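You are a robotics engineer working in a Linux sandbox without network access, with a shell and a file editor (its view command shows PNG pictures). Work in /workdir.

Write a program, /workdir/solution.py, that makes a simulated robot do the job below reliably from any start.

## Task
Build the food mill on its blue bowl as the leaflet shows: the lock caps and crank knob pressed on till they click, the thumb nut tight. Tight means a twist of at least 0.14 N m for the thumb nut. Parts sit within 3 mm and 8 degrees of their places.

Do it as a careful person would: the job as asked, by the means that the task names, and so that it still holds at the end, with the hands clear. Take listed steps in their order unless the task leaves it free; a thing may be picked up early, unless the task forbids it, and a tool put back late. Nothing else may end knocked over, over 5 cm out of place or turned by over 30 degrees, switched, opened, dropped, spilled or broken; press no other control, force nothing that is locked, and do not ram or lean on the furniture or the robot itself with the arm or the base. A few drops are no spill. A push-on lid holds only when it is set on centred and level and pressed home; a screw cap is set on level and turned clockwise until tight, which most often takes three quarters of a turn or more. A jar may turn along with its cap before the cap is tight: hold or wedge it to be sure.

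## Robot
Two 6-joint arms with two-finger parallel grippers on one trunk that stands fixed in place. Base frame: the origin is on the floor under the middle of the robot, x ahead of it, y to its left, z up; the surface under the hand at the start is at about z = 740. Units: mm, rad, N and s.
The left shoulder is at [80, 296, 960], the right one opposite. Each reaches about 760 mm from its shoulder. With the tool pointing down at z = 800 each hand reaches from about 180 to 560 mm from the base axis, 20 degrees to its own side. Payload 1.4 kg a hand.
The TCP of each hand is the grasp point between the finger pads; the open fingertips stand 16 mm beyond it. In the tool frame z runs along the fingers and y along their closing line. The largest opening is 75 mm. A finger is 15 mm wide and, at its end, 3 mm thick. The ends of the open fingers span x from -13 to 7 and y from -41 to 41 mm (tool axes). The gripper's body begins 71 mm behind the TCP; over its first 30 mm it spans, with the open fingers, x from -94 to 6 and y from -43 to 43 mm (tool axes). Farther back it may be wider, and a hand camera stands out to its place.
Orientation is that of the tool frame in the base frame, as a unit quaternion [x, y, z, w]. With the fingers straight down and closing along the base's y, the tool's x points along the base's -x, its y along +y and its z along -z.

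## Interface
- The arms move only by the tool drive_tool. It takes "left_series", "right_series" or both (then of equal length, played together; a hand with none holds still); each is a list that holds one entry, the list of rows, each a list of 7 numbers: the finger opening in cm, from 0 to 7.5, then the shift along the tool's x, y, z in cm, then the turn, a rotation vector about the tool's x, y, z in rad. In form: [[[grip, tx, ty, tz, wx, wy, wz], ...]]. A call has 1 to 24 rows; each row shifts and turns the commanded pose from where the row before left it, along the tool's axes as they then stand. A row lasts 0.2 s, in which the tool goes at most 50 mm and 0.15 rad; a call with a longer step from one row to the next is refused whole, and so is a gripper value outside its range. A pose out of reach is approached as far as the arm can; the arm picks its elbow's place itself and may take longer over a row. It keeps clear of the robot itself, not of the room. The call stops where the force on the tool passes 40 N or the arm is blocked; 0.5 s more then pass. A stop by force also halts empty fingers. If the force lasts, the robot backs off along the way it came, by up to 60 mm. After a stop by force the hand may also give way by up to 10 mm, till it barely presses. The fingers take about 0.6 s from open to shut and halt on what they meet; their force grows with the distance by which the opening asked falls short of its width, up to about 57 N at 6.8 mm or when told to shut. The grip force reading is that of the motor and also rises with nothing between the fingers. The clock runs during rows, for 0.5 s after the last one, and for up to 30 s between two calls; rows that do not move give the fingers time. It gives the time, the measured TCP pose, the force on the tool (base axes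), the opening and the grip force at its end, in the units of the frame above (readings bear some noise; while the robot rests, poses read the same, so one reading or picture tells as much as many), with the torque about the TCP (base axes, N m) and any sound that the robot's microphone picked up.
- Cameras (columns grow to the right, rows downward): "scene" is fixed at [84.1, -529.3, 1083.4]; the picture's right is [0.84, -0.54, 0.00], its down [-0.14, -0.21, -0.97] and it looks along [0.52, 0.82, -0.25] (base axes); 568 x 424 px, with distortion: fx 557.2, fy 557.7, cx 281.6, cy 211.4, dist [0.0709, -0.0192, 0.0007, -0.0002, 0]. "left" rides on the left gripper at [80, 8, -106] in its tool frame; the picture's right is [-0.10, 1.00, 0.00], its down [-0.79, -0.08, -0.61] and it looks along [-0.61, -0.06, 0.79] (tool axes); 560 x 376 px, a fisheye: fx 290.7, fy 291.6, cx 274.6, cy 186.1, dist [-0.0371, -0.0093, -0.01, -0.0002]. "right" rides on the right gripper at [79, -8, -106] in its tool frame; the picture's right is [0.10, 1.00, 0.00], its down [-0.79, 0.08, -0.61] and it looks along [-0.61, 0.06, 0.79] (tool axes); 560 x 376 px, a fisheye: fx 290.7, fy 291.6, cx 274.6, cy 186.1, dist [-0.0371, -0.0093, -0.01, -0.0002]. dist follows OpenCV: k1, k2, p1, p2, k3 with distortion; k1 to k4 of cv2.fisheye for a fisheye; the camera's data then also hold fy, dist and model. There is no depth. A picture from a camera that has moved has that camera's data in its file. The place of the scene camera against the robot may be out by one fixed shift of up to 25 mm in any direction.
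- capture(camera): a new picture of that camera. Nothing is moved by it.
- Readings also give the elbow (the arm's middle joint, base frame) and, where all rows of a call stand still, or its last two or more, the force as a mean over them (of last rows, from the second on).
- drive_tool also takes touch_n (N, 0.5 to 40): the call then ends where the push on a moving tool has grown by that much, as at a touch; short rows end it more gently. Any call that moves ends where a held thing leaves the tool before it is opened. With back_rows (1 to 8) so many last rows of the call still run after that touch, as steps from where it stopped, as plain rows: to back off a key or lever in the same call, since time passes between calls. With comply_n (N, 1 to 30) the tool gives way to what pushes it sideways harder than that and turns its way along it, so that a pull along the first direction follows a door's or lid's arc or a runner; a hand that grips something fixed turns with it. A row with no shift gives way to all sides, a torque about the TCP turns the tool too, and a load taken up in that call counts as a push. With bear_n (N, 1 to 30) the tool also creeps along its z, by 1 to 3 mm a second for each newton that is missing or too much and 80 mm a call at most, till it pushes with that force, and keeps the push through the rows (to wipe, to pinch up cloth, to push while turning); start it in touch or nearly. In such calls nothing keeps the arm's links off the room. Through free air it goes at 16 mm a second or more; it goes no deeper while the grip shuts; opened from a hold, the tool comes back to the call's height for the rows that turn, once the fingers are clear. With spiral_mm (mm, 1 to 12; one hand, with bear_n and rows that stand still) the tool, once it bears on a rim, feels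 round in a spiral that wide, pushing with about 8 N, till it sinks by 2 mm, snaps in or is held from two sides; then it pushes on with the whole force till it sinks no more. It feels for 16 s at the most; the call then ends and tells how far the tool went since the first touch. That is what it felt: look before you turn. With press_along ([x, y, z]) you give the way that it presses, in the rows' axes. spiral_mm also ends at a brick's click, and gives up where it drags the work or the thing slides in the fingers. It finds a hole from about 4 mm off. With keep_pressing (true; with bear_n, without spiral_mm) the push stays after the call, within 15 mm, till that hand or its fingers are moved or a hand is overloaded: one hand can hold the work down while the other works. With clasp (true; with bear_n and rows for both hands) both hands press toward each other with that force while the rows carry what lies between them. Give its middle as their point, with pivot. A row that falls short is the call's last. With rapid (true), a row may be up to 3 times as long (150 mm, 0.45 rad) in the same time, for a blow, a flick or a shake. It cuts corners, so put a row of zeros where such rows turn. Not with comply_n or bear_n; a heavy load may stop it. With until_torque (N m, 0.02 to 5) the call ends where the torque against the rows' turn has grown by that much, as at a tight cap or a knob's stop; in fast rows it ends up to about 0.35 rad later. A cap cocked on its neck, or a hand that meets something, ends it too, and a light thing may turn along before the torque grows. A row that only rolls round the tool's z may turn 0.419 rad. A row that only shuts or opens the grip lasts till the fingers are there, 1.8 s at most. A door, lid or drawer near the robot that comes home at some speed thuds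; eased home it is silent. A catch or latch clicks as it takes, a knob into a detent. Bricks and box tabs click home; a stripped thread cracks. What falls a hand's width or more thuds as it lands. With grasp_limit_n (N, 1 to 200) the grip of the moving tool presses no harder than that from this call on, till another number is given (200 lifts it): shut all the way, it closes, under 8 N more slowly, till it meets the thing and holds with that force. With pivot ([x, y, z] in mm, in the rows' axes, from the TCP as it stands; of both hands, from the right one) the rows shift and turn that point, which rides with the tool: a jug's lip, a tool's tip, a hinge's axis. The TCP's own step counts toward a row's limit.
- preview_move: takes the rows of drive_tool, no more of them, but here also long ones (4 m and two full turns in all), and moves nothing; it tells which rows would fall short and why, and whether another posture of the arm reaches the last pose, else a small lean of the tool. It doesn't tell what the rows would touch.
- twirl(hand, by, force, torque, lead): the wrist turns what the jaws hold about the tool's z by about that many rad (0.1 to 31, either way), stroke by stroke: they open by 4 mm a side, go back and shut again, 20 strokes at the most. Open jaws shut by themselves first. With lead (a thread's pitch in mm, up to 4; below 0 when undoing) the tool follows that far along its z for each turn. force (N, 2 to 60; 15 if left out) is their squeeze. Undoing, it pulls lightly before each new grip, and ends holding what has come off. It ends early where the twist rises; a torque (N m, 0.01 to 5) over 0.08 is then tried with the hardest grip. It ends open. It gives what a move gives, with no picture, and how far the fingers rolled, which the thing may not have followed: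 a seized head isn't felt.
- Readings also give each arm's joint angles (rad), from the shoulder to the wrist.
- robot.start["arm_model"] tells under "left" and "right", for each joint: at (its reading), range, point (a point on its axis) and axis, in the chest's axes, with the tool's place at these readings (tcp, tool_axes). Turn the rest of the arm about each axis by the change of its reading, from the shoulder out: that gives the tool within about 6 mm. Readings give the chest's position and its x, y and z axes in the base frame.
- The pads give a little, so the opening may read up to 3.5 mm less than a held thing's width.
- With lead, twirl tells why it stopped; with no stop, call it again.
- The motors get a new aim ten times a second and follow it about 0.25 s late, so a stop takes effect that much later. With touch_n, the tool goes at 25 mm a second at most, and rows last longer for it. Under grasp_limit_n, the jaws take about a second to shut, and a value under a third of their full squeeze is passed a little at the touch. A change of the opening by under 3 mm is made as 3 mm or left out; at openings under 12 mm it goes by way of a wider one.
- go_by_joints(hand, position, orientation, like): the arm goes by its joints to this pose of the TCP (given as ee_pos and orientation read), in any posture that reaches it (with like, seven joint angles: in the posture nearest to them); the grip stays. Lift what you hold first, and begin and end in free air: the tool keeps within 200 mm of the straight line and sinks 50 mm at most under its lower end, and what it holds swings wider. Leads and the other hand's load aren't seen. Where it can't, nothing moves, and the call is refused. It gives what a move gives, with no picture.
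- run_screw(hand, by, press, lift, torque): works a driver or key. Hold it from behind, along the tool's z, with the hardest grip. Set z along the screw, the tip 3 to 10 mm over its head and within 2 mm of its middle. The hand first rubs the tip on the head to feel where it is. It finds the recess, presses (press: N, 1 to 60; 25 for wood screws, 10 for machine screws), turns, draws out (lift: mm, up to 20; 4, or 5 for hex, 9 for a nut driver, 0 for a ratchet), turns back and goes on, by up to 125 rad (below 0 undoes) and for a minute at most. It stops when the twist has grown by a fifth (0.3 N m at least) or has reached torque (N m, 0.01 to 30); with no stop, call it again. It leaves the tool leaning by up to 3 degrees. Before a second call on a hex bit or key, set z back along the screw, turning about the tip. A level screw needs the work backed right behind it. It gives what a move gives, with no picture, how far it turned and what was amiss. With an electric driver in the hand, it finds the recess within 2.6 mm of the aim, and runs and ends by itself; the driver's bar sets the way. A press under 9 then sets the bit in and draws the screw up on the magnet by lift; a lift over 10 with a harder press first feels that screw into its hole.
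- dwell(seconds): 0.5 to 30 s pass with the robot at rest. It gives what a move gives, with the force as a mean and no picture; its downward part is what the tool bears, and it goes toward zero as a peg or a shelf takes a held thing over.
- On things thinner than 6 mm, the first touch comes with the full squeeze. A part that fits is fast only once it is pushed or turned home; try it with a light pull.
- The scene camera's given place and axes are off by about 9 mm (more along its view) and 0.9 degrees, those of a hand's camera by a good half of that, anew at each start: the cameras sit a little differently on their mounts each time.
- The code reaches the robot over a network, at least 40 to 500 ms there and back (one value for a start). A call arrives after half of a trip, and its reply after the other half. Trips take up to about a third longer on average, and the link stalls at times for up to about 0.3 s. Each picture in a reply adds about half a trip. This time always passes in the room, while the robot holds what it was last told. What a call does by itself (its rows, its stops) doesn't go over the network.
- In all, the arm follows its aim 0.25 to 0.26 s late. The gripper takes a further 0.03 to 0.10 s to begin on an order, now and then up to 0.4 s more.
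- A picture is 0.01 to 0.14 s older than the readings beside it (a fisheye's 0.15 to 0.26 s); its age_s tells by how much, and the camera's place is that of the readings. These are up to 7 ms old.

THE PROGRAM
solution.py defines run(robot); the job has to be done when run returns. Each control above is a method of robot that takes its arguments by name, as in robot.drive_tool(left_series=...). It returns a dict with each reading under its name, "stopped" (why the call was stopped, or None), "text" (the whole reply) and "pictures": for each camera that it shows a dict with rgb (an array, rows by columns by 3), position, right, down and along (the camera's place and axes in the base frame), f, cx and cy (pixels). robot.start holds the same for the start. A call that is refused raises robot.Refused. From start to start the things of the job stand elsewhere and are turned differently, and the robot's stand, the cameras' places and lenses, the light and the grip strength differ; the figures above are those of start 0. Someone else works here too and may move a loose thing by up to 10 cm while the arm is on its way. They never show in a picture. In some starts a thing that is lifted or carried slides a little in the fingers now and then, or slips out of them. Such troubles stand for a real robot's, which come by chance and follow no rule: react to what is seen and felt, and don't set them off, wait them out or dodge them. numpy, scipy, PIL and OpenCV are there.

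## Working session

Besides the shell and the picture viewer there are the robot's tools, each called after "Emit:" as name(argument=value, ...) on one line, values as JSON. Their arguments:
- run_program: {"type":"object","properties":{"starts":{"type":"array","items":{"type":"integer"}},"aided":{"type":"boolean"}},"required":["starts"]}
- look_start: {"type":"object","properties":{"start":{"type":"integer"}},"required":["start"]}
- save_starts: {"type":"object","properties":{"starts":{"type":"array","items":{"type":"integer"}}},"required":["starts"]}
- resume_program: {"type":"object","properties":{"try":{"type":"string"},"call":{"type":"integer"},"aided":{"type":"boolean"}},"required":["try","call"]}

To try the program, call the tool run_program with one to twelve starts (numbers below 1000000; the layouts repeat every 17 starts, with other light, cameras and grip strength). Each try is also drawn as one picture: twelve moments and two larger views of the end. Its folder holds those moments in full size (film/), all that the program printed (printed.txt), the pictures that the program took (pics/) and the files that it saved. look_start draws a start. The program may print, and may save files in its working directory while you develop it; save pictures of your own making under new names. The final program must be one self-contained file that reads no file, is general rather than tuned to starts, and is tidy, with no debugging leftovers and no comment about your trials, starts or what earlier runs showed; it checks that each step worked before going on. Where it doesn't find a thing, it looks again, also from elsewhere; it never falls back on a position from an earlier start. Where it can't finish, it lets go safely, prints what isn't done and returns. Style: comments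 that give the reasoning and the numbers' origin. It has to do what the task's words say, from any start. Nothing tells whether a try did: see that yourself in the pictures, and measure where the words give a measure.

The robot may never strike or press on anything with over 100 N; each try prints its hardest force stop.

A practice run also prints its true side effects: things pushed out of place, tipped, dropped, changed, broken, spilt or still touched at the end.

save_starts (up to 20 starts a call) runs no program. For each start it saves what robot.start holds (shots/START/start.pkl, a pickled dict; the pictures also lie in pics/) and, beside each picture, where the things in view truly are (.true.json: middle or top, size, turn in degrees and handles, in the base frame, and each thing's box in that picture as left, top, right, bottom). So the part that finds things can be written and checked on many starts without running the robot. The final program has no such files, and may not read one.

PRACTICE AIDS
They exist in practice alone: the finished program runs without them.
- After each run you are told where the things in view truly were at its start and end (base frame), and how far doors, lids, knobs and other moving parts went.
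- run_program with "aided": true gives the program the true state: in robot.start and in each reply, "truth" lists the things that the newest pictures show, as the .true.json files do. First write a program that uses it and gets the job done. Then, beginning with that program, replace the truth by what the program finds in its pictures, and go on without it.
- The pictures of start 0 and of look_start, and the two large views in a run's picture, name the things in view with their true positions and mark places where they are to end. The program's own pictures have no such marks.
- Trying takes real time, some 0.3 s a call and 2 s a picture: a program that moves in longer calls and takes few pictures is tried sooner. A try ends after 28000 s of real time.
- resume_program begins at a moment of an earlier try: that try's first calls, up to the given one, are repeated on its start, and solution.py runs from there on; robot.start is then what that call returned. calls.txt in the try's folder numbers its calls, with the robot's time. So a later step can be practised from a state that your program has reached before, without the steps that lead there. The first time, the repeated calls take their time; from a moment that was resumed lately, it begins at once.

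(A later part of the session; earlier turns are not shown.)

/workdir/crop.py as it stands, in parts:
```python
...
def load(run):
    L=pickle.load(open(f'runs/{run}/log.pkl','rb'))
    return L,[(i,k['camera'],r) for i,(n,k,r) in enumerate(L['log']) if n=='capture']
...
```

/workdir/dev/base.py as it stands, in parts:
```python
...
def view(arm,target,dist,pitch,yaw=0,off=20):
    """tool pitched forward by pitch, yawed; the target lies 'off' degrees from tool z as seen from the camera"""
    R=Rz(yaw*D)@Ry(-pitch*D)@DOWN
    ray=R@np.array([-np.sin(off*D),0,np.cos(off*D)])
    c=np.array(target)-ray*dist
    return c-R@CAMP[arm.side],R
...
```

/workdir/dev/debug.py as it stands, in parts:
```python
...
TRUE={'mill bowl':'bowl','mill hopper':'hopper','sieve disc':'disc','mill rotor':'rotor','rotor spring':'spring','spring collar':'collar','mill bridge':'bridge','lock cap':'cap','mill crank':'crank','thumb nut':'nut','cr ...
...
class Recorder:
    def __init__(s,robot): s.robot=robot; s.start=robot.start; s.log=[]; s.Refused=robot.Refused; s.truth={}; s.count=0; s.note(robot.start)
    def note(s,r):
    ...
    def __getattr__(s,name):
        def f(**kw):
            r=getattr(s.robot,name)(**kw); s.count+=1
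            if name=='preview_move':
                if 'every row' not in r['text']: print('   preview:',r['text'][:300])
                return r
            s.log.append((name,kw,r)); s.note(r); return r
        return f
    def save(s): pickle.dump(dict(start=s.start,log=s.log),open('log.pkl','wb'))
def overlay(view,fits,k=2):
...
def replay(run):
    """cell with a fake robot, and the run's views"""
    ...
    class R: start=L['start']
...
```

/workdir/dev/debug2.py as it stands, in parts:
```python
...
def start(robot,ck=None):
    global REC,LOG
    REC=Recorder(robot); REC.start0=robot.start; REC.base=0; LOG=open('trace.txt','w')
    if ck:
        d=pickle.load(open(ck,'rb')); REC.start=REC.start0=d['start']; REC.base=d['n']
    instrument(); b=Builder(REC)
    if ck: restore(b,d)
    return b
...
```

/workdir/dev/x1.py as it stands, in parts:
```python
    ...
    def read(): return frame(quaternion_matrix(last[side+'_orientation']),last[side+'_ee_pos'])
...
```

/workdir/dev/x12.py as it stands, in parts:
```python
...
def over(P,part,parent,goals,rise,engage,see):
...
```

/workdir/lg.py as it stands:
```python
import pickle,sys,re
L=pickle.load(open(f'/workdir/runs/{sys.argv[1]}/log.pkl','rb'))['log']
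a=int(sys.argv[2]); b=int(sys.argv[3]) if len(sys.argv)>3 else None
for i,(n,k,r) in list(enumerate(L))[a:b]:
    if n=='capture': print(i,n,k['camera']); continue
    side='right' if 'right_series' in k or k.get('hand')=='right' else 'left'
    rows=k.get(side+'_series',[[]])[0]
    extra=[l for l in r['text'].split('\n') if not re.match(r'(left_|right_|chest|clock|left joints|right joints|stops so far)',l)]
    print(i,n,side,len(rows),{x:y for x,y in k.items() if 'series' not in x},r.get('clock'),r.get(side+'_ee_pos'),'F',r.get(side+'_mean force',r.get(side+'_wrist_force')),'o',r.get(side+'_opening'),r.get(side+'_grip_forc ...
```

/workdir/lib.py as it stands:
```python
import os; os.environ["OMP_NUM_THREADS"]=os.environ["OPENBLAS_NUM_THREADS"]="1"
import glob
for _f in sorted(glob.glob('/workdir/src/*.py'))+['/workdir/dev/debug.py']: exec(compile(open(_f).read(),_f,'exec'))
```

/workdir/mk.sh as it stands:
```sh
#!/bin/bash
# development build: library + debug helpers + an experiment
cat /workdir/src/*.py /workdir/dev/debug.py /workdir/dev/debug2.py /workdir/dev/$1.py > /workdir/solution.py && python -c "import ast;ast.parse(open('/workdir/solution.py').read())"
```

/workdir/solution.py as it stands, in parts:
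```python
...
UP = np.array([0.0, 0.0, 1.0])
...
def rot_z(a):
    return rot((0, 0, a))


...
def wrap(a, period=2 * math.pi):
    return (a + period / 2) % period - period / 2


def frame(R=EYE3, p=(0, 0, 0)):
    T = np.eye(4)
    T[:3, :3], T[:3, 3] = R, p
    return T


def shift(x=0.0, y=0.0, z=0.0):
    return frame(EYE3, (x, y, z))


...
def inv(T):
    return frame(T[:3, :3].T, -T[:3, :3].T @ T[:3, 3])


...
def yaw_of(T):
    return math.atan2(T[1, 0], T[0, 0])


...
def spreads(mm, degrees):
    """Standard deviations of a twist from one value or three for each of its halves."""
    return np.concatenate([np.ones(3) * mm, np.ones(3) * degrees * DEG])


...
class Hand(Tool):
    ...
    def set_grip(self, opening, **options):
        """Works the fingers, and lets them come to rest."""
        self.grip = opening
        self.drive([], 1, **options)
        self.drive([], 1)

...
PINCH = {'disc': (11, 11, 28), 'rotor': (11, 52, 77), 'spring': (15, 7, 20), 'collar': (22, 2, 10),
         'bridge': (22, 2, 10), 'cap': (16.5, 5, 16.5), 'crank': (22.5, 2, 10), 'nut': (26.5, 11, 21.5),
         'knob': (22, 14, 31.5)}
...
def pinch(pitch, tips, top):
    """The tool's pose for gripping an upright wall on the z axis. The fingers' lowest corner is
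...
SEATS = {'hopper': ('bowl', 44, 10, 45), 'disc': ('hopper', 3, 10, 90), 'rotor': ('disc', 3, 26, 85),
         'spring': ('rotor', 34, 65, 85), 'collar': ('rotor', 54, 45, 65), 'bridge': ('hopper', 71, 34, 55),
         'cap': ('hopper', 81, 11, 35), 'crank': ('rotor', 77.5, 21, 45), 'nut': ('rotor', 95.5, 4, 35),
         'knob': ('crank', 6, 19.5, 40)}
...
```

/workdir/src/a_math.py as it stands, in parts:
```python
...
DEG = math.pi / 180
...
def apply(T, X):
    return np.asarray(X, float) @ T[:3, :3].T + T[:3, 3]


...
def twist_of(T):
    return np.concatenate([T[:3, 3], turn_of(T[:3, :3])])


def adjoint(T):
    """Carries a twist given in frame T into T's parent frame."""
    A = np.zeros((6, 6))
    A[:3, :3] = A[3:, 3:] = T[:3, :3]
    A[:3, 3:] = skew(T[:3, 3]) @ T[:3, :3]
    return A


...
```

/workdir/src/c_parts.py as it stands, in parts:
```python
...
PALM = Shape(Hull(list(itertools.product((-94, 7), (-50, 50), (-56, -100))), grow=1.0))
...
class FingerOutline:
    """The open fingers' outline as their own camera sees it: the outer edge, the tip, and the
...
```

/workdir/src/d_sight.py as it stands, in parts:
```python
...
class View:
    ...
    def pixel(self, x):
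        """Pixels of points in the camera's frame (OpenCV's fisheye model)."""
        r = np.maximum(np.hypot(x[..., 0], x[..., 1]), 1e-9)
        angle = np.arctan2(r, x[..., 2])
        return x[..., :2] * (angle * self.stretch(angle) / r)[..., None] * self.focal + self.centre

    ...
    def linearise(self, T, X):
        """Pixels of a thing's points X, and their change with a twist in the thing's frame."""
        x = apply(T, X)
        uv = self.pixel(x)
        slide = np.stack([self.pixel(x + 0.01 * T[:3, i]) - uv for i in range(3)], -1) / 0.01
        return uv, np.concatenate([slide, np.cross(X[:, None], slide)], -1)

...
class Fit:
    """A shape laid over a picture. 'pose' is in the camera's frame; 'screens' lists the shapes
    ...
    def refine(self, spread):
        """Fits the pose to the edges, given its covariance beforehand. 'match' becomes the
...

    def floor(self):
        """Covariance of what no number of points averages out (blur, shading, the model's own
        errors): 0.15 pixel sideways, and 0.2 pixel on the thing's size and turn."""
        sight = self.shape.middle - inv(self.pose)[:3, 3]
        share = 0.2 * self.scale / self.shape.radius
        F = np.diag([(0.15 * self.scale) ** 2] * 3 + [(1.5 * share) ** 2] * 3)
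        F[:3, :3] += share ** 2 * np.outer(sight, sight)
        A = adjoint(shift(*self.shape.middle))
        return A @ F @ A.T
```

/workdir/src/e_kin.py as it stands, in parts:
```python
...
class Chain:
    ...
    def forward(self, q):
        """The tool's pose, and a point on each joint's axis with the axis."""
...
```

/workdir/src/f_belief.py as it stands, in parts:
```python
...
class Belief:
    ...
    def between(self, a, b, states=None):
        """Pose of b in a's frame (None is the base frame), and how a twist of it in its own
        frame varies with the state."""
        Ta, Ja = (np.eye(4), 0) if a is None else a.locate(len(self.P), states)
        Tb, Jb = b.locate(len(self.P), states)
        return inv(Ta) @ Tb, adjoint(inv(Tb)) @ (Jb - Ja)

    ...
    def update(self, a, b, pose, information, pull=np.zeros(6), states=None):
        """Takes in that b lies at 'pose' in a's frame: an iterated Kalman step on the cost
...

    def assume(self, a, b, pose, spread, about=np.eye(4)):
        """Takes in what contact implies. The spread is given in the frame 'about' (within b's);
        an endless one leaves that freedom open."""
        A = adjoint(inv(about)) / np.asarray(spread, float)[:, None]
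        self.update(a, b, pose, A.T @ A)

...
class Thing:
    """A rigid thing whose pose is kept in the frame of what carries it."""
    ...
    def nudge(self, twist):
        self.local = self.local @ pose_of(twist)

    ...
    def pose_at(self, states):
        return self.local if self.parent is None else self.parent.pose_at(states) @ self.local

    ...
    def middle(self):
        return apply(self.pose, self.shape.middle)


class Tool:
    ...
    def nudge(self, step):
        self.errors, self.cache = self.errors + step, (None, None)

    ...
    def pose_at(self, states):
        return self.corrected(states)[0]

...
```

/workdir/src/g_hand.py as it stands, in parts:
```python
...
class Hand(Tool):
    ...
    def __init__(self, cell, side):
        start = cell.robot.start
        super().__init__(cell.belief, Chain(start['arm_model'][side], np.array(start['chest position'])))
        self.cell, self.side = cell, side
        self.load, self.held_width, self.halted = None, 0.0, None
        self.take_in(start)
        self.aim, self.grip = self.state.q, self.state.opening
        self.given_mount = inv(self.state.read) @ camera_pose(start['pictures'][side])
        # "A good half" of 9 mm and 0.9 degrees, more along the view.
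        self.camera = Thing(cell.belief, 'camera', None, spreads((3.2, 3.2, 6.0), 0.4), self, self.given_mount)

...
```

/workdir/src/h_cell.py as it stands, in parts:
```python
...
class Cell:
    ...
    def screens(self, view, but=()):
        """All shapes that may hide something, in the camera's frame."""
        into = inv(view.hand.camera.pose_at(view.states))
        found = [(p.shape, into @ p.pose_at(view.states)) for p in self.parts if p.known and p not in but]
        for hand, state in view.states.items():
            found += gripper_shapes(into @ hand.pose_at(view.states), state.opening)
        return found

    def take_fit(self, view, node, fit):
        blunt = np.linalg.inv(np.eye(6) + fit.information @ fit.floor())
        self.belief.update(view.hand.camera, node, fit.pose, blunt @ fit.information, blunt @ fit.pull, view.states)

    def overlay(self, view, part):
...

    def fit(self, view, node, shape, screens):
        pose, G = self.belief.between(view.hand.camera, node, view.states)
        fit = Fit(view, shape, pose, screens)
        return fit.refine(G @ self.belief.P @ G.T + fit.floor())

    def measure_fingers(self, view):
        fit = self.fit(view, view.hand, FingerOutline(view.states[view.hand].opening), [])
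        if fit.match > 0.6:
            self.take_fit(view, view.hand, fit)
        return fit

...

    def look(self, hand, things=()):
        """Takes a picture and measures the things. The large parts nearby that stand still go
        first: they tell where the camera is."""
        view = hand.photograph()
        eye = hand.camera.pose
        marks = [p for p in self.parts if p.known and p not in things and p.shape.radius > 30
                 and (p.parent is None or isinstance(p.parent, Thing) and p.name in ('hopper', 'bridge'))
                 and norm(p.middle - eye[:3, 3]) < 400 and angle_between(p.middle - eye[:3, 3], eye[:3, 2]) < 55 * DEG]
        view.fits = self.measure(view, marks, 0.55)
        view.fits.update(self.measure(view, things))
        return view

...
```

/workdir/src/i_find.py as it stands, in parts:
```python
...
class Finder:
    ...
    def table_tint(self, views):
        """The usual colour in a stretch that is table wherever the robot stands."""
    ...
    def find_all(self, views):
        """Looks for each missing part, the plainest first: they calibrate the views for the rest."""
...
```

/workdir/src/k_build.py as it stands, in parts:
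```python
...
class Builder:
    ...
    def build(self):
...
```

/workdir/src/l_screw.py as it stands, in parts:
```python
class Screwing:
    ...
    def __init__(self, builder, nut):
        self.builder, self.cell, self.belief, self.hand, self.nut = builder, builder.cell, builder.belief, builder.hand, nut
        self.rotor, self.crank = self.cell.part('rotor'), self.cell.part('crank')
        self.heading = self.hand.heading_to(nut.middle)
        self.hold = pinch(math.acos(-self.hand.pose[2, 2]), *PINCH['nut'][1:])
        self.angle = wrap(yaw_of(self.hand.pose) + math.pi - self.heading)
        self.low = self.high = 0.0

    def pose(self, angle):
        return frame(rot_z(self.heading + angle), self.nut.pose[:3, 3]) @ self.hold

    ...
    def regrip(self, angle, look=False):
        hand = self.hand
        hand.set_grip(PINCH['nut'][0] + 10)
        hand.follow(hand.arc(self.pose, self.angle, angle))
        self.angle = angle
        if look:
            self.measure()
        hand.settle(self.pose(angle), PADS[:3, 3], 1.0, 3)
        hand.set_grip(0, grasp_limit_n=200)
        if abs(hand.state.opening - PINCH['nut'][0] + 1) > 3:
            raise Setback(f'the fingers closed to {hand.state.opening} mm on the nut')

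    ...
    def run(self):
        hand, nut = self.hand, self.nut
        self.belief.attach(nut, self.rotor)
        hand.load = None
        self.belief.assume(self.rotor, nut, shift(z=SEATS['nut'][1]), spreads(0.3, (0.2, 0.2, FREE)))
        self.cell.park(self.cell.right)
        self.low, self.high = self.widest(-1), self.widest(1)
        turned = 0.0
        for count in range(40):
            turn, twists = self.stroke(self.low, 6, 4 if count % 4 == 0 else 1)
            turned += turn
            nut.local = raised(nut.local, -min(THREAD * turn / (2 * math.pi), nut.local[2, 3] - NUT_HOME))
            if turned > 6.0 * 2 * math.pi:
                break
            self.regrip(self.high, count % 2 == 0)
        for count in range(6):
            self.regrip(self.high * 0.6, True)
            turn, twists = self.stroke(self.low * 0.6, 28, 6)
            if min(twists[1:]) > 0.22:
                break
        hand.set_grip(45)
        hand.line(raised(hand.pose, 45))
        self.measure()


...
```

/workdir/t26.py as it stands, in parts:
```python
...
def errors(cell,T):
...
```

```bash
cd /workdir; python - <<'E'
def sub(f,a,b):
    s=open(f).read(); assert s.count(a)==1,(f,a,s.count(a)); open(f,'w').write(s.replace(a,b))
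l='src/l_screw.py'
sub(l,'''        self.hold = pinch(math.acos(-self.hand.pose[2, 2]), *PINCH['nut'][1:])
        self.angle = wrap(yaw_of(self.hand.pose) + math.pi - self.heading)
''','''        self.angle = wrap(yaw_of(self.hand.pose) + math.pi - self.heading)
        self.hold = inv(frame(rot_z(self.heading + self.angle), nut.pose[:3, 3])) @ self.hand.pose
''')
sub(l,'''        hand.set_grip(PINCH['nut'][0] + 10)
''','''        hand.set_grip(PINCH['nut'][0] + 10)
        self.hold = pinch(math.acos(-self.hold[2, 2]), *PINCH['nut'][1:])
''')
sub(l,"shift(z=SEATS['nut'][1]), spreads(0.3","frame(rot_z(yaw_of(nut.local)), SEATS['nut'][1] * UP), spreads(0.3")
E
./mk.sh full; python -m pyflakes solution.py 2>/dev/null | head
```

```text
(no output)
```

Emit:
run_program(starts=[38], aided=true)

```text
start 38: the program ran to its end; ended at 115 s after 102 calls; force stops 1, the hardest at 40 N; side effects: mill hopper is still touched; picture: runs/025_start38/film.png
truly, at the start (base frame, mm): mill bowl middle [561.0, 208.0, 771.0], turned -68.0 degrees; mill hopper middle [624.0, 386.0, 786.0], turned -79.0 degrees; sieve disc middle [636.0, -104.0, 754.0], turned 42.0 degrees; mill rotor middle [495.0, -54.0, 790.0], turned -135.0 degrees; rotor spring middle [502.0, 317.0, 750.0], turned 2.0 degrees; spring collar middle [494.0, 79.0, 745.0], turned -9.0 degrees; mill bridge middle [404.0, -101.0, 745.0], turned 137.0 degrees; mill crank middle [410.0, 323.0, 753.0], turned -44.0 degrees; lock cap middle [415.0, 51.0, 748.0], turned -160.0 degrees; lock cap middle [558.0, -2.0, 748.0], turned -54.0 degrees; thumb nut middle [465.0, 137.0, 751.0], turned -6.0 degrees; crank knob middle [512.0, 28.0, 751.0], turned 144.0 degrees; red tin lid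 middle [394.0, -235.0, 746.0], turned -91.0 degrees; annatto tin middle [479.0, -237.0, 764.0], turned -91.0 degrees; orange tin lid middle [393.0, -315.0, 746.0], turned -91.0 degrees; thyme tin middle [478.0, -317.0, 764.0], turned -91.0 degrees
truly, at the end (base frame, mm): mill bowl middle [561.0, 208.0, 771.0], turned -68.0 degrees; mill hopper middle [552.0, 209.0, 873.0], turned -22.0 degrees; sieve disc middle [636.0, -104.0, 754.0], turned 42.0 degrees; mill rotor middle [495.0, -54.0, 790.0], turned -135.0 degrees; rotor spring middle [502.0, 317.0, 750.0], turned 2.0 degrees; spring collar middle [494.0, 79.0, 745.0], turned -9.0 degrees; mill bridge middle [404.0, -101.0, 745.0], turned 137.0 degrees; lock cap middle [415.0, 51.0, 748.0], turned -160.0 degrees; lock cap middle [558.0, -2.0, 748.0], turned -54.0 degrees; thumb nut middle [465.0, 137.0, 751.0], turned -6.0 degrees; crank knob middle [512.0, 28.0, 751.0], turned 144.0 degrees; orange tin lid middle [393.0, -315.0, 746.0], turned -91.0 degrees; green tin lid middle [392.0, -395.0, 746.0], turned -91.0 degrees; red tin lid middle [394.0, -235.0, 746.0], turned -91.0 degrees; thyme tin middle [478.0, -317.0, 764.0], turned -91.0 degrees; chili tin middle [477.0, -397.0, 764.0], turned -91.0 degrees
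   preview: right hand would fall short: row 1 (row 1: the arm would meet the other arm; short by 37.0 mm and 0.07 rad; no clear posture reaches the last pose from here; it does with the tool turned by [0.017, 0.209, 0.175] rad about the base axes)
hopper: the left arm was stopped: stopped in row 2 (left hand): the force on the tool passed its limit at 40 N (the readings are from after the stop) (hand on the other arm); the commanded pose is now the measured one
FAILED IndexError('list index out of range')
```

```bash
cd /workdir; cut -c1-250 runs/025_start38/trace.txt; python lg.py 025_start38 58 70 | cut -c1-200
```

```text
[23] survey front 340 wall 530 missing []
[23] == hopper
[23] CHECKPOINT 1_23 call 46 cpu 15 clock [48.7]
[25]   look l hop:0.37! rot:0.79 nut:0.24! spr:0.65 col:0.88 bow:0.70
[25]  find True nut est [471.1 137.6 750.8] y-0 t0.0 z740.0 true [465 137 751] y-6 t0 z740
[27]   look l bow:0.75 spr:0.00! hop:0.77
[27]  pick left pitch 30 hopper est [634.4 385.5 786.1] y100 t0.1 z740.1 true [624 386 786] y-79 t0 z740
[29]   look l bow:0.73 cra:0.74 hop:0.78
[31]   look l bow:0.74 hop:0.66
[39]   look l bow:0.71 cra:0.80 hop:0.72
[39]  picked left open 3.2 slid [-0.1  0.   1.5 -0.4 -1.4 -1.4]
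[41]   look l dis:0.98 bow:0.84 hop:0.75
[43]   look r bow:0.48 hop:0.45
[45]   look l dis:0.20! bow:0.23! hop:0.73
[46]   look r bow:0.38! hop:0.25!
[52]   hover miss [3.6 6.3 2.4] F [ 8.62 31.28 -4.2 ]
[56]  lower hopper -> 12.9 at [ 6.2 -1.2 10.5] F [-2.39 36.87  3.89]
[58]   look l dis:0.21! bow:0.19! hop:0.71
[59]   look r dis:0.50! bow:0.29! hop:0.37!
[62]   !! ['stopped in row 2 (left hand): the force on the tool passed its limit at 40 N (the readings are from after the stop) (hand on the other arm); the commanded pose is now the measured one']
[62] WITHDRAW left hopper
Traceback (most recent call last):
  File "solution.py", line 1943, in build
    self.mount(part)
    ~~~~~~~~~~^^^^^^
  File "solution.py", line 2185, in g
    r=f(self,*a,**k)
  File "solution.py", line 1909, in mount
    seat = self.insert(part)
  File "solution.py", line 1862, in insert
    porter.hover(hand, raised(goal, level), 0.5)
    ~~~~~~~~~~~~^^^^^^^^^^^^^^^^^^^^^^^^^^^^^^^^
  File "solution.py", line 2185, in g
    r=f(self,*a,**k)
  File "solution.py", line 1703, in hover
    hand.settle(T, hand.load.local[:3, 3], within)
    ~~~~~~~~~~~^^^^^^^^^^^^^^^^^^^^^^^^^^^^^^^^^^^
  File "solution.py", line 1015, in settle
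    self.follow([self.aim + 0.7 * (goal - self.state.q)])
    ~~~~~~~~~~~^^^^^^^^^^^^^^^^^^^^^^^^^^^^^^^^^^^^^^^^^^
  File "solution.py", line 967, in follow
    raise Setback(f'the {self.side} arm was stopped: {self.halted}')
<run_path>.Setback: the left arm was stopped: stopped in row 2 (left hand): the force on the tool passed its limit at 40 N (the readings are from after the stop) (hand on the other arm); the commanded pose is now the measured one

During handling of the above exception, another exception occurred:

Traceback (most recent call last):
  File "solution.py", line 2260, in run
    try: b.build()
         ~~~~~~~^^
  File "solution.py", line 1948, in build
    self.withdraw(hand)
    ~~~~~~~~~~~~~^^^^^^
  File "solution.py", line 2185, in g
    r=f(self,*a,**k)
  File "solution.py", line 1936, in withdraw
    self.porter.set_down(hand, self.porter.free_spots(part)[0] @ frame(rot_z(heading)) @ rest)
                               ~~~~~~~~~~~~~~~~~~~~~~~~~~~~^^^
IndexError: list index out of range
[64] CHECKPOINT end call 102 cpu 18 clock [114.5]
58 capture right
59 drive_tool left 3 {} 105.9 [561.8, 159.2, 851.9] F [7.82, 29.62, -0.18] o 3.6 50.4 
60 drive_tool left 3 {} 107.2 [560.9, 153.4, 849.8] F [2.47, 36.15, -5.4] o 3.2 49.9 
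61 drive_tool left 3 {} 108.3 [562.2, 161.0, 850.2] F [1.9, 4.9, -2.6] o 3.2 50.1 ['stopped in row 2 (left hand): the force on the tool passed its limit at 40 N (the readings are from after the stop) 
62 drive_tool left 6 {} 110.2 [555.3, 155.4, 889.8] F [2.48, 0.59, -1.93] o 3.2 49.6 
63 drive_tool right 16 {} 114.5 [291.7, -323.7, 956.7] F [1.7, -0.3, -0.2] o 75.0 0.2 
```

View /workdir/runs/025_start38/film.png

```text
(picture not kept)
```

```bash
cd /workdir; cat > ov.py <<'E'
import sys,glob,cv2,numpy as np
run=sys.argv[1]; ims=[]; full=sys.argv[2]=='f'
for n in sys.argv[2+full:]:
    f=glob.glob(f'/workdir/runs/{run}/ov/%04d_*.jpg'%int(n))[0]; im=cv2.imread(f)
    im=cv2.resize(im[:,40:1080],None,fx=.66,fy=.66,interpolation=cv2.INTER_AREA) if full else im[0:500,230:890].copy()
    cv2.putText(im,n,(5,20),0,.7,(0,0,255),2); ims.append(im)
k=min(len(ims),2) if len(ims)<=4 else 3
while len(ims)%k: ims.append(ims[0]*0)
im=np.vstack([np.hstack(ims[i:i+k]) for i in range(0,len(ims),k)])
if k==3: im=cv2.resize(im,None,fx=.7,fy=.7,interpolation=cv2.INTER_AREA)
cv2.imwrite('/workdir/v/a.png',im)
E
python ov.py 025_start38 f 25 41 43 46
```

```text
(no output)
```

View /workdir/v/a.png

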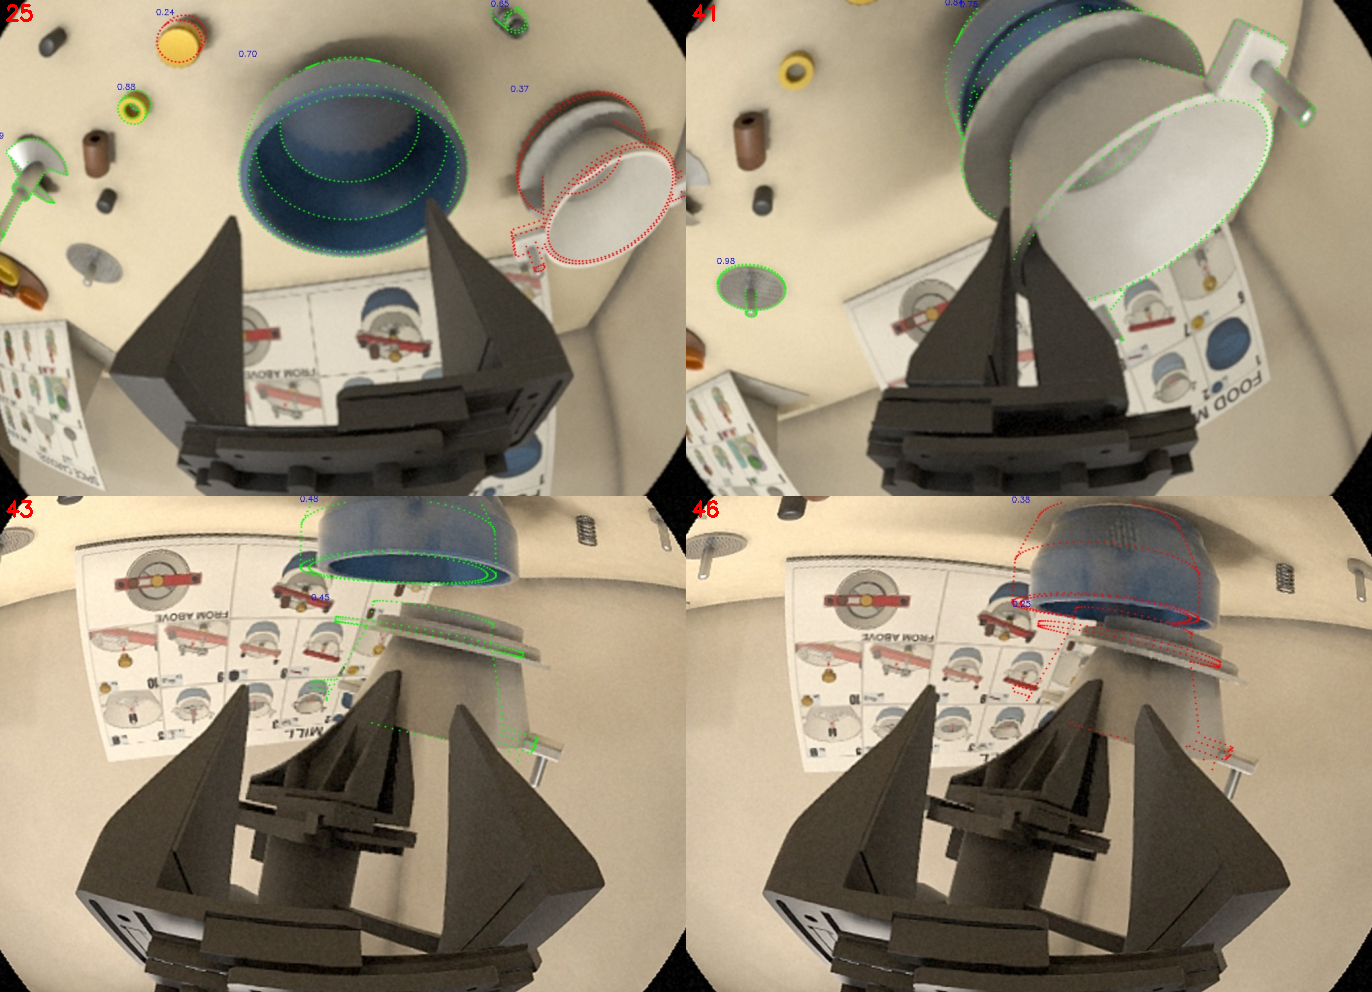

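```bash
cd /workdir; python lg.py 025_start38 40 48 | cut -c1-160; python - <<'E'
def sub(f,a,b):
    s=open(f).read(); assert s.count(a)==1,(f,a,s.count(a)); open(f,'w').write(s.replace(a,b))
sub('dev/debug.py',"if 'every row' not in r['text']: print('   preview:',r['text'][:300])","s.previews.append(r['text'])")
sub('dev/debug.py',"s.log=[];","s.log=[]; s.previews=[];")
sub('dev/debug.py',"dict(start=s.start,log=s.log)","dict(start=s.start,log=s.log,previews=s.previews)")
E
cat > rp.py <<'E'
# offline replay of a logged run through the current sources
from lib import *
exec(compile(open('/workdir/dev/debug2.py').read(),'debug2','exec'),globals())
import lib
class Diverged(Exception): pass
class Player:
    class Refused(Exception): pass
    def __init__(s,run,until=None):
        s.L=pickle.load(open(f'/workdir/runs/{run}/log.pkl','rb')); s.start=s.L['start']; s.i=0; s.p=list(s.L.get('previews',[])); s.until=until
    def preview_move(s,**k): return dict(text=s.p.pop(0) if s.p else 'every row')
    def __getattr__(s,name):
        def f(**k):
            if s.i>=len(s.L['log']) or s.i==s.until or s.L['log'][s.i][0]!=name: raise Diverged((s.i,name))
            s.i+=1; return s.L['log'][s.i-1][2]
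        return f
def play(run,until=None,ck=None):
    os.makedirs('/tmp/rp',exist_ok=True); os.chdir('/tmp/rp')
    b=start(Player(run,until),ck)
    try: b.build()
    except Diverged as e: print('ended',e)
    os.chdir('/workdir'); return b
E
cat > t35.py <<'E'
from rp import *
f0=Cell.fit
def fit(s,view,node,shape,screens):
    pose,G=s.belief.between(view.hand.camera,node,view.states); S=G@s.belief.P@G.T
    f=f0(s,view,node,shape,screens)
    if isinstance(node,Thing) and len(f.X)>10 and s.clutter:
        uv,J=view.linearise(pose,shape.middle[None]); sd=np.sqrt(np.diag(J[0]@S@J[0].T))
        w=Fit(view,shape,pose,screens).refine(S+np.diag(spreads(7,2)**2))
        print(view.hand.side[0],node.name,'sd px',sd,'moved',view.pixel(apply(f.pose,shape.middle))-uv[0],'%.2f'%f.match,'wide',view.pixel(apply(w.pose,shape.middle))-uv[0],'%.2f'%w.match)
    return f
Cell.fit=fit
b=play('025_start38',43)
for h in b.cell.hands: print(h.errors[:6]/DEG,h.errors[6:10]/DEG,h.errors[10:16],h.errors[16:18]/DEG,twist_of(inv(h.given_mount)@h.camera.local)/spreads(1,1))
E
python t35.py
```

```text
40 capture left
41 drive_tool right 20 {} 86.2 [450.6, 138.7, 882.3] F [1.6, -19.3, 9.95] o 73.2 0.0 
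42 capture right
43 drive_tool left 4 {} 88.1 [549.2, 174.7, 860.5] F [1.01, 24.77, -4.72] o 3.2 49.9 
44 capture left
45 capture right
46 drive_tool left 4 {} 90.5 [556.7, 169.9, 856.4] F [-2.01, 31.88, -5.55] o 3.2 50.0 
47 drive_tool left 3 {} 91.8 [559.0, 166.6, 855.6] F [-2.68, 33.79, -5.74] o 3.2 49.6 
l hopper sd px [0.72 0.9 ] moved [0.02 0.55] 0.37 wide [-0.07  5.39] 0.78
l rotor sd px [0.6  0.82] moved [1.   3.76] 0.79 wide [0.92 3.88] 0.82
l nut sd px [0.82 0.72] moved [0.4  0.55] 0.24 wide [-0.06  5.08] 0.92
l spring sd px [0.97 0.95] moved [ 0.14 -0.28] 0.65 wide [0.66 4.52] 0.81
l collar sd px [0.51 0.49] moved [-0.19  2.43] 0.88 wide [-0.09  2.69] 0.93
l bowl sd px [2.01 1.62] moved [-0.72  2.61] 0.70 wide [-0.72  2.62] 0.70
l nut sd px [5.15 4.86] moved [-2.16  2.63] 0.97 wide [-1.95  2.46] 0.91
l bowl sd px [0.75 0.82] moved [1.21 2.49] 0.75 wide [1.39 2.95] 0.81
l hopper sd px [2.05 1.54] moved [-0.69  3.88] 0.77 wide [-0.67  3.88] 0.77
l bowl sd px [1.21 0.9 ] moved [-1.1   2.64] 0.73 wide [-1.17  3.02] 0.78
l crank sd px [0.91 1.3 ] moved [ 3.11 -0.12] 0.74 wide [2.25 0.28] 0.81
l hopper sd px [0.69 0.62] moved [1.12 2.36] 0.78 wide [1.14 2.33] 0.78
l bowl sd px [0.38 0.38] moved [-0.21 -0.86] 0.74 wide [-0.44 -1.  ] 0.74
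l hopper sd px [0.4  0.39] moved [-0.08 -2.23] 0.66 wide [-0.23 -2.86] 0.75
l bowl sd px [0.35 0.37] moved [0.53 0.44] 0.71 wide [0.68 0.4 ] 0.74
l crank sd px [0.33 0.46] moved [-0.16  0.35] 0.80 wide [-1.72  0.78] 0.83
l hopper sd px [1.24 2.35] moved [-0.31  3.51] 0.72 wide [-0.41  4.24] 0.69
l disc sd px [1.01 0.9 ] moved [2.68 3.34] 0.98 wide [2.76 3.31] 0.99
l bowl sd px [1.1  0.87] moved [1.71 1.8 ] 0.84 wide [0.24 2.5 ] 0.86
l hopper sd px [0.44 1.65] moved [-0.09  0.51] 0.75 wide [-0.13  0.61] 0.75
hopper: no clear way for the right arm
ended (42, 'drive_tool')
[-0.52  0.15 -0.76 -4.88 -2.35 -0.83] [ 0.05 -0.   -0.56  1.67] [ -1.38  -0.33  -3.49 -16.63   3.41   4.72] [-0.2  -0.26] [ 1.95 -0.49 -3.27  0.54  0.25  0.03]
[-0.89 -0.41 -0.23  1.8  -1.11  3.3 ] [ 0.06  0.13  0.72 -0.02] [ 0.11  0.99 -0.38 10.38  0.02  1.  ] [-0.13 -0.68] [-5.   -0.74 13.73  0.01 -0.18 -0.05]
```

```bash
cd /workdir; python - <<'E'
def sub(f,a,b):
    s=open(f).read(); assert s.count(a)==1,(f,a,s.count(a)); open(f,'w').write(s.replace(a,b))
sub('src/f_belief.py','''    def assume(self''','''    def start_over(self, prior, pictures):
        """Weighs many measurements together, which is truer than one by one where the estimate
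        moves far on the way. 'prior' gives the deviations from what was thought before them, and
        its covariance; 'pictures' lists (hand, states, [(node, pose, information, pull)])."""
        for _ in range(4):
            deviation, P = prior()
            H = np.linalg.inv(P)
            g = H @ deviation
            for hand, states, measured in pictures:
                own, slack = np.zeros_like(H), hand.slots[18:]
                own[slack, slack], slope = hand.SLACK ** -2, np.zeros_like(g)
                for node, pose, information, pull in measured:
                    now, G = self.between(hand.camera, node, states)
                    own += G.T @ information @ G
                    slope += G.T @ (information @ twist_of(inv(pose) @ now) + pull)
                # Each picture has a slack of its own.
                share = own[:, slack] @ np.linalg.inv(own[np.ix_(slack, slack)])
                H, g = H + own - share @ own[slack], g + slope - share @ slope[slack]
            self.P = np.linalg.inv((H + H.T) / 2)
            for node in self.nodes:
                node.nudge(-self.P[node.slots] @ g)

    def assume(self''')
sub('src/h_cell.py','''        blunt = np.linalg.inv(np.eye(6) + fit.information @ fit.floor())
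        self.belief.update(view.hand.camera, node, fit.pose, blunt @ fit.information, blunt @ fit.pull, view.states)
''','''        self.belief.update(view.hand.camera, node, *fit.evidence(), view.states)
''')
sub('src/d_sight.py','''    def floor(self):''','''    def evidence(self):
        """The pose, and the curvature and slope of the fit's cost there."""
        blunt = np.linalg.inv(np.eye(6) + self.information @ self.floor())
        return self.pose, blunt @ self.information, blunt @ self.pull

    def floor(self):''')
sub('src/h_cell.py','''    def fit(self, view, node, shape, screens):
        pose, G = self.belief.between(view.hand.camera, node, view.states)
        fit = Fit(view, shape, pose, screens)
        return fit.refine(G @ self.belief.P @ G.T + fit.floor())
''','''    def fit(self, view, node, shape, screens, doubt=0.0):
        pose, G = self.belief.between(view.hand.camera, node, view.states)
        fit = Fit(view, shape, pose, screens)
        return fit.refine(G @ self.belief.P @ G.T + fit.floor() + doubt ** 2 * np.diag([1, 1, 1, 0, 0, 0]))
''')
sub('src/h_cell.py','''    def look(self''','''    def calibrate(self, views):
        """Fits the parts on the table in all the views once more, and starts the estimate over."""
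        def prior():
            deviation, P = np.zeros(len(self.belief.P)), np.zeros_like(self.belief.P)
            for hand in self.hands:
                slots = np.concatenate([hand.slots, hand.camera.slots])
                deviation[slots] = np.concatenate([hand.errors, twist_of(inv(hand.given_mount) @ hand.camera.local)])
                P[slots, slots] = np.concatenate([hand.chain.SPREAD, hand.SLACK, hand.MOUNT]) ** 2
            for part in self.parts:
                A = adjoint(inv(part.pose) @ shift(*part.middle)) * spreads((30, 30, 0.15), (0.1, 0.1, 8))
                P[np.ix_(part.slots, part.slots)] = A @ A.T
            return deviation, P

        pictures = []
        for view in views:
            fits = {p: self.fit(view, p, p.shape, self.screens(view, [p]), 2.0) for p in self.parts if p.known}
            fits = {p: fit for p, fit in fits.items() if fit.match > 0.65 and fit.seen > 0.5 and fit.scale < 1.8}
            fingers = self.fit(view, view.hand, FingerOutline(view.states[view.hand].opening), [])
            if fingers.match > 0.6:
                fits[view.hand] = fingers
            pictures.append((view.hand, view.states, [(node, *fit.evidence()) for node, fit in fits.items()]))
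        for hand in self.hands:
            hand.nudge(-hand.errors * (np.arange(24) >= 18))
        self.belief.start_over(prior, pictures)

    def look(self''')
sub('src/g_hand.py','''        # "A good half" of 9 mm and 0.9 degrees, more along the view.
        self.camera = Thing(cell.belief, 'camera', None, spreads((3.2, 3.2, 6.0), 0.4), self, self.given_mount)''','''        self.camera = Thing(cell.belief, 'camera', None, self.MOUNT, self, self.given_mount)''')
sub('src/g_hand.py','''    SAG = ''','''    MOUNT = spreads((3.2, 3.2, 6.0), 0.4)       # the camera is off by "a good half" of 9 mm and 0.9 degrees
    SAG = ''')
E
cat > t36.py <<'E'
from lib import *
def show(cell,T):
    for h in cell.hands: print('  ',h.side[0],(h.errors[:10]/DEG).round(1),h.errors[10:16].round(1),(h.errors[16:18]/DEG).round(1),(twist_of(inv(h.given_mount)@h.camera.local)/spreads(1,1)).round(1))
    E=np.array([min([(p.middle-t['centre'])[:2] for t in T if TRUE.get(t['name'])==p.name],key=norm) for p in cell.parts if p.known]); print('   err mean',E.mean(0),'sd',E.std(0))
def predict(cell,V):
    for v in V:
        s=''
        for p in cell.parts:
            if p.name in('bowl','hopper','rotor','nut') and p.known:
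                pose,G=cell.belief.between(v.hand.camera,p,v.states); S=G@cell.belief.P@G.T; w=cell.fit(v,p,p.shape,cell.screens(v,[p]),6)
                if w.match>.6 and w.seen>.5:
                    uv,J=v.linearise(pose,p.shape.middle[None]); s+=' %s %s/%s'%(p.name,(v.pixel(apply(w.pose,p.shape.middle))-uv[0]).round(1),np.sqrt(np.diag(J[0]@S@J[0].T)).round(1))
        print('   view',v.index,s)
for run in sys.argv[1:]:
    cell,V,T=replay(run); F=Finder(cell); S=V[:8]
    for v in S: cell.measure_fingers(v)
    for h in cell.hands: F.table_tints[h]=F.table_tint([v for v in S if v.hand is h])
    F.find_all(S); print(run); show(cell,T); predict(cell,V[8:12]); t=time.time()
    for k in range(2): cell.calibrate(S); show(cell,T)
    print(time.time()-t); predict(cell,V[8:12])
if run.startswith('025'):
    v=[v for v in V if v.index==42][0]; L,R=cell.hands
    for h in cell.hands: print(h.side,h.pose_at(v.states)[:3,3],h.chain.forward(v.states[h].q)[1][2:].round(0).tolist())
    TL,TR=L.pose_at(v.states),R.pose_at(v.states); print(inv(TL)@TR); print(apply(inv(TL),R.chain.forward(v.states[R].q)[1][3:]),apply(inv(TL),L.chain.forward(v.states[L].q)[1][3:]))
    print('L cam in R',apply(inv(TR)@TL,(80,8,-106)),'R palm corners in L',apply(inv(TL)@TR,PALM.points).round(0).tolist())
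E
python t36.py 023_start18 025_start38
```

```text
023_start18
   l [-0.2  0.1 -0.8  0.3 -2.4 -1.2  0.   0.   0.2 -0. ] [-0.3 -0.3 -0.5 -2.8  3.5  0.1] [ 0.4 -0.6] [ 4.6 -6.   4.9  0.3  0.4 -0. ]
   r [-0.1 -1.4  0.4  0.9 -0.6 -0.8  0.1  0.2  0.5 -0. ] [ 0.8  1.  -0.1  2.9 -2.   1.4] [-0.3 -0.5] [-0.3  3.4  3.1 -0.3 -0.   0.1]
   err mean [-3.58 -1.71] sd [1.69 0.99]
   l [-0.1  1.2 -1.3  0.4 -2.4 -1.2 -0.  -0.   0.3  0. ] [-0.9 -0.8 -0.9 -2.   2.6 -0.3] [ 0.2 -0.7] [ 4.6 -6.1  5.   0.3  0.4 -0. ]
   r [-0.4 -1.1 -0.   1.2 -0.7 -0.9  0.1  0.1  0.6 -0. ] [ 0.3  0.7 -0.3  2.  -2.6  1.1] [-0.3 -0.5] [-0.3  3.4  3.1 -0.3 -0.   0.1]
   err mean [-2.29 -4.01] sd [1.83 1.4 ]
   l [-0.2  1.2 -1.4  0.5 -2.4 -1.2 -0.  -0.   0.2  0. ] [-1.  -0.9 -0.9 -2.1  2.4 -0.3] [ 0.3 -0.7] [ 4.6 -6.1  5.   0.3  0.4 -0. ]
   r [-0.5 -1.  -0.1  1.2 -0.7 -0.9  0.1  0.1  0.6 -0. ] [ 0.3  0.6 -0.3  2.1 -2.4  1.1] [-0.3 -0.5] [-0.3  3.4  3.1 -0.3 -0.   0.1]
   err mean [-2.21 -4.  ] sd [1.78 1.4 ]
2.362112283706665
025_start38
   l [-0.2 -1.9 -0.2 -4.2 -1.9 -0.4 -0.   0.   0.2 -0. ] [ -0.8  -1.1  -0.3 -12.3   3.3  -2.4] [-0.1  0.6] [ 2.  -0.4 -3.1  0.6  0.2  0. ]
   r [-0.7 -0.5 -0.3  2.  -1.1  3.3  0.1  0.1  0.8 -0. ] [ 0.1  1.  -0.3 11.5 -0.8  1.2] [-0.1 -0.4] [-5.  -0.7 13.7  0.  -0.2 -0.1]
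   err mean [3.62 0.7 ] sd [1.14 0.82]
   view 20  bowl [-0.9 -6.5]/[0.9 1.3]
   view 22  bowl [ 0.1 -2.9]/[0.7 0.9]
   view 24  bowl [-1.4  6.3]/[0.7 0.8] rotor [0.9 3.9]/[0.6 0.8] nut [-1.1  8.8]/[1. 1.]
   view 26  bowl [-0.8  8.1]/[0.9 1.1]
   l [ 0.2 -0.5 -0.9 -4.7 -2.5 -0.5  0.   0.1  0.3  0. ] [ -0.5  -0.6  -0.5 -10.3   3.1  -0.7] [ 0.1 -0.5] [ 2.  -0.4 -3.2  0.6  0.2  0. ]
   r [-1.4 -0.  -0.8  2.2 -1.   3.3  0.1  0.1  0.5 -0. ] [-0.2  0.7 -0.7 10.3 -3.1  0.9] [-0.2 -0.5] [-5.  -0.7 13.7  0.  -0.2 -0. ]
   err mean [ 7.64 -6.24] sd [2.48 1.42]
   l [ 0.2 -0.7 -0.8 -4.8 -2.5 -0.5  0.   0.1  0.3  0. ] [ -0.7  -0.5  -0.5 -10.3   3.   -0.8] [ 0.1 -0.5] [ 2.  -0.4 -3.2  0.6  0.2  0. ]
   r [-1.4 -0.1 -0.8  2.3 -1.   3.3  0.1  0.1  0.5 -0. ] [-0.2  0.7 -0.7 10.3 -3.   0.9] [-0.2 -0.5] [-4.9 -0.7 13.7  0.  -0.2 -0. ]
   err mean [ 7.54 -6.3 ] sd [2.4  1.39]
2.093322277069092
   view 20  bowl [-1.8 -1.9]/[0.8 1.1]
   view 22  bowl [-0.4  0.5]/[0.7 0.8]
   view 24  bowl [-0.1  5.6]/[0.8 0.9] rotor [1.2 3.5]/[0.6 0.8] nut [0.1 6.2]/[0.9 0.9]
   view 26  bowl [-0.6  8. ]/[0.9 1.1]
left [556.14 168.34 885.36] [[291.0, 203.0, 1087.0], [523.0, 105.0, 1104.0], [572.0, 85.0, 1038.0], [547.0, 113.0, 1001.0]]
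right [465.83 125.89 870.78] [[169.0, -141.0, 1159.0], [282.0, 25.0, 1006.0], [329.0, 94.0, 1014.0], [351.0, 94.0, 966.0]]
[[  0.56   0.64  -0.53  67.49]
 [ -0.55   0.76   0.35 -65.06]
 [  0.63   0.09   0.77 -37.2 ]
 [  0.     0.     0.     1.  ]]
[[ 153.93 -139.28 -259.59]
 [ 136.46  -64.31 -226.11]
 [ 130.35  -79.21 -175.66]] [[ -55.62   30.97 -220.86]
 [ -87.68   -3.14 -151.18]
 [ -45.17   -0.39 -119.75]]
L cam in R [-75.87  57.34 -34.39] R palm corners in L [[12.0, -71.0, -144.0], [36.0, -87.0, -178.0], [77.0, 5.0, -135.0], [100.0, -11.0, -169.0], [69.0, -127.0, -81.0], [92.0, -142.0, -115.0], [133.0, -50.0, -72.0], [156.0, -66.0, -106.0]]
```

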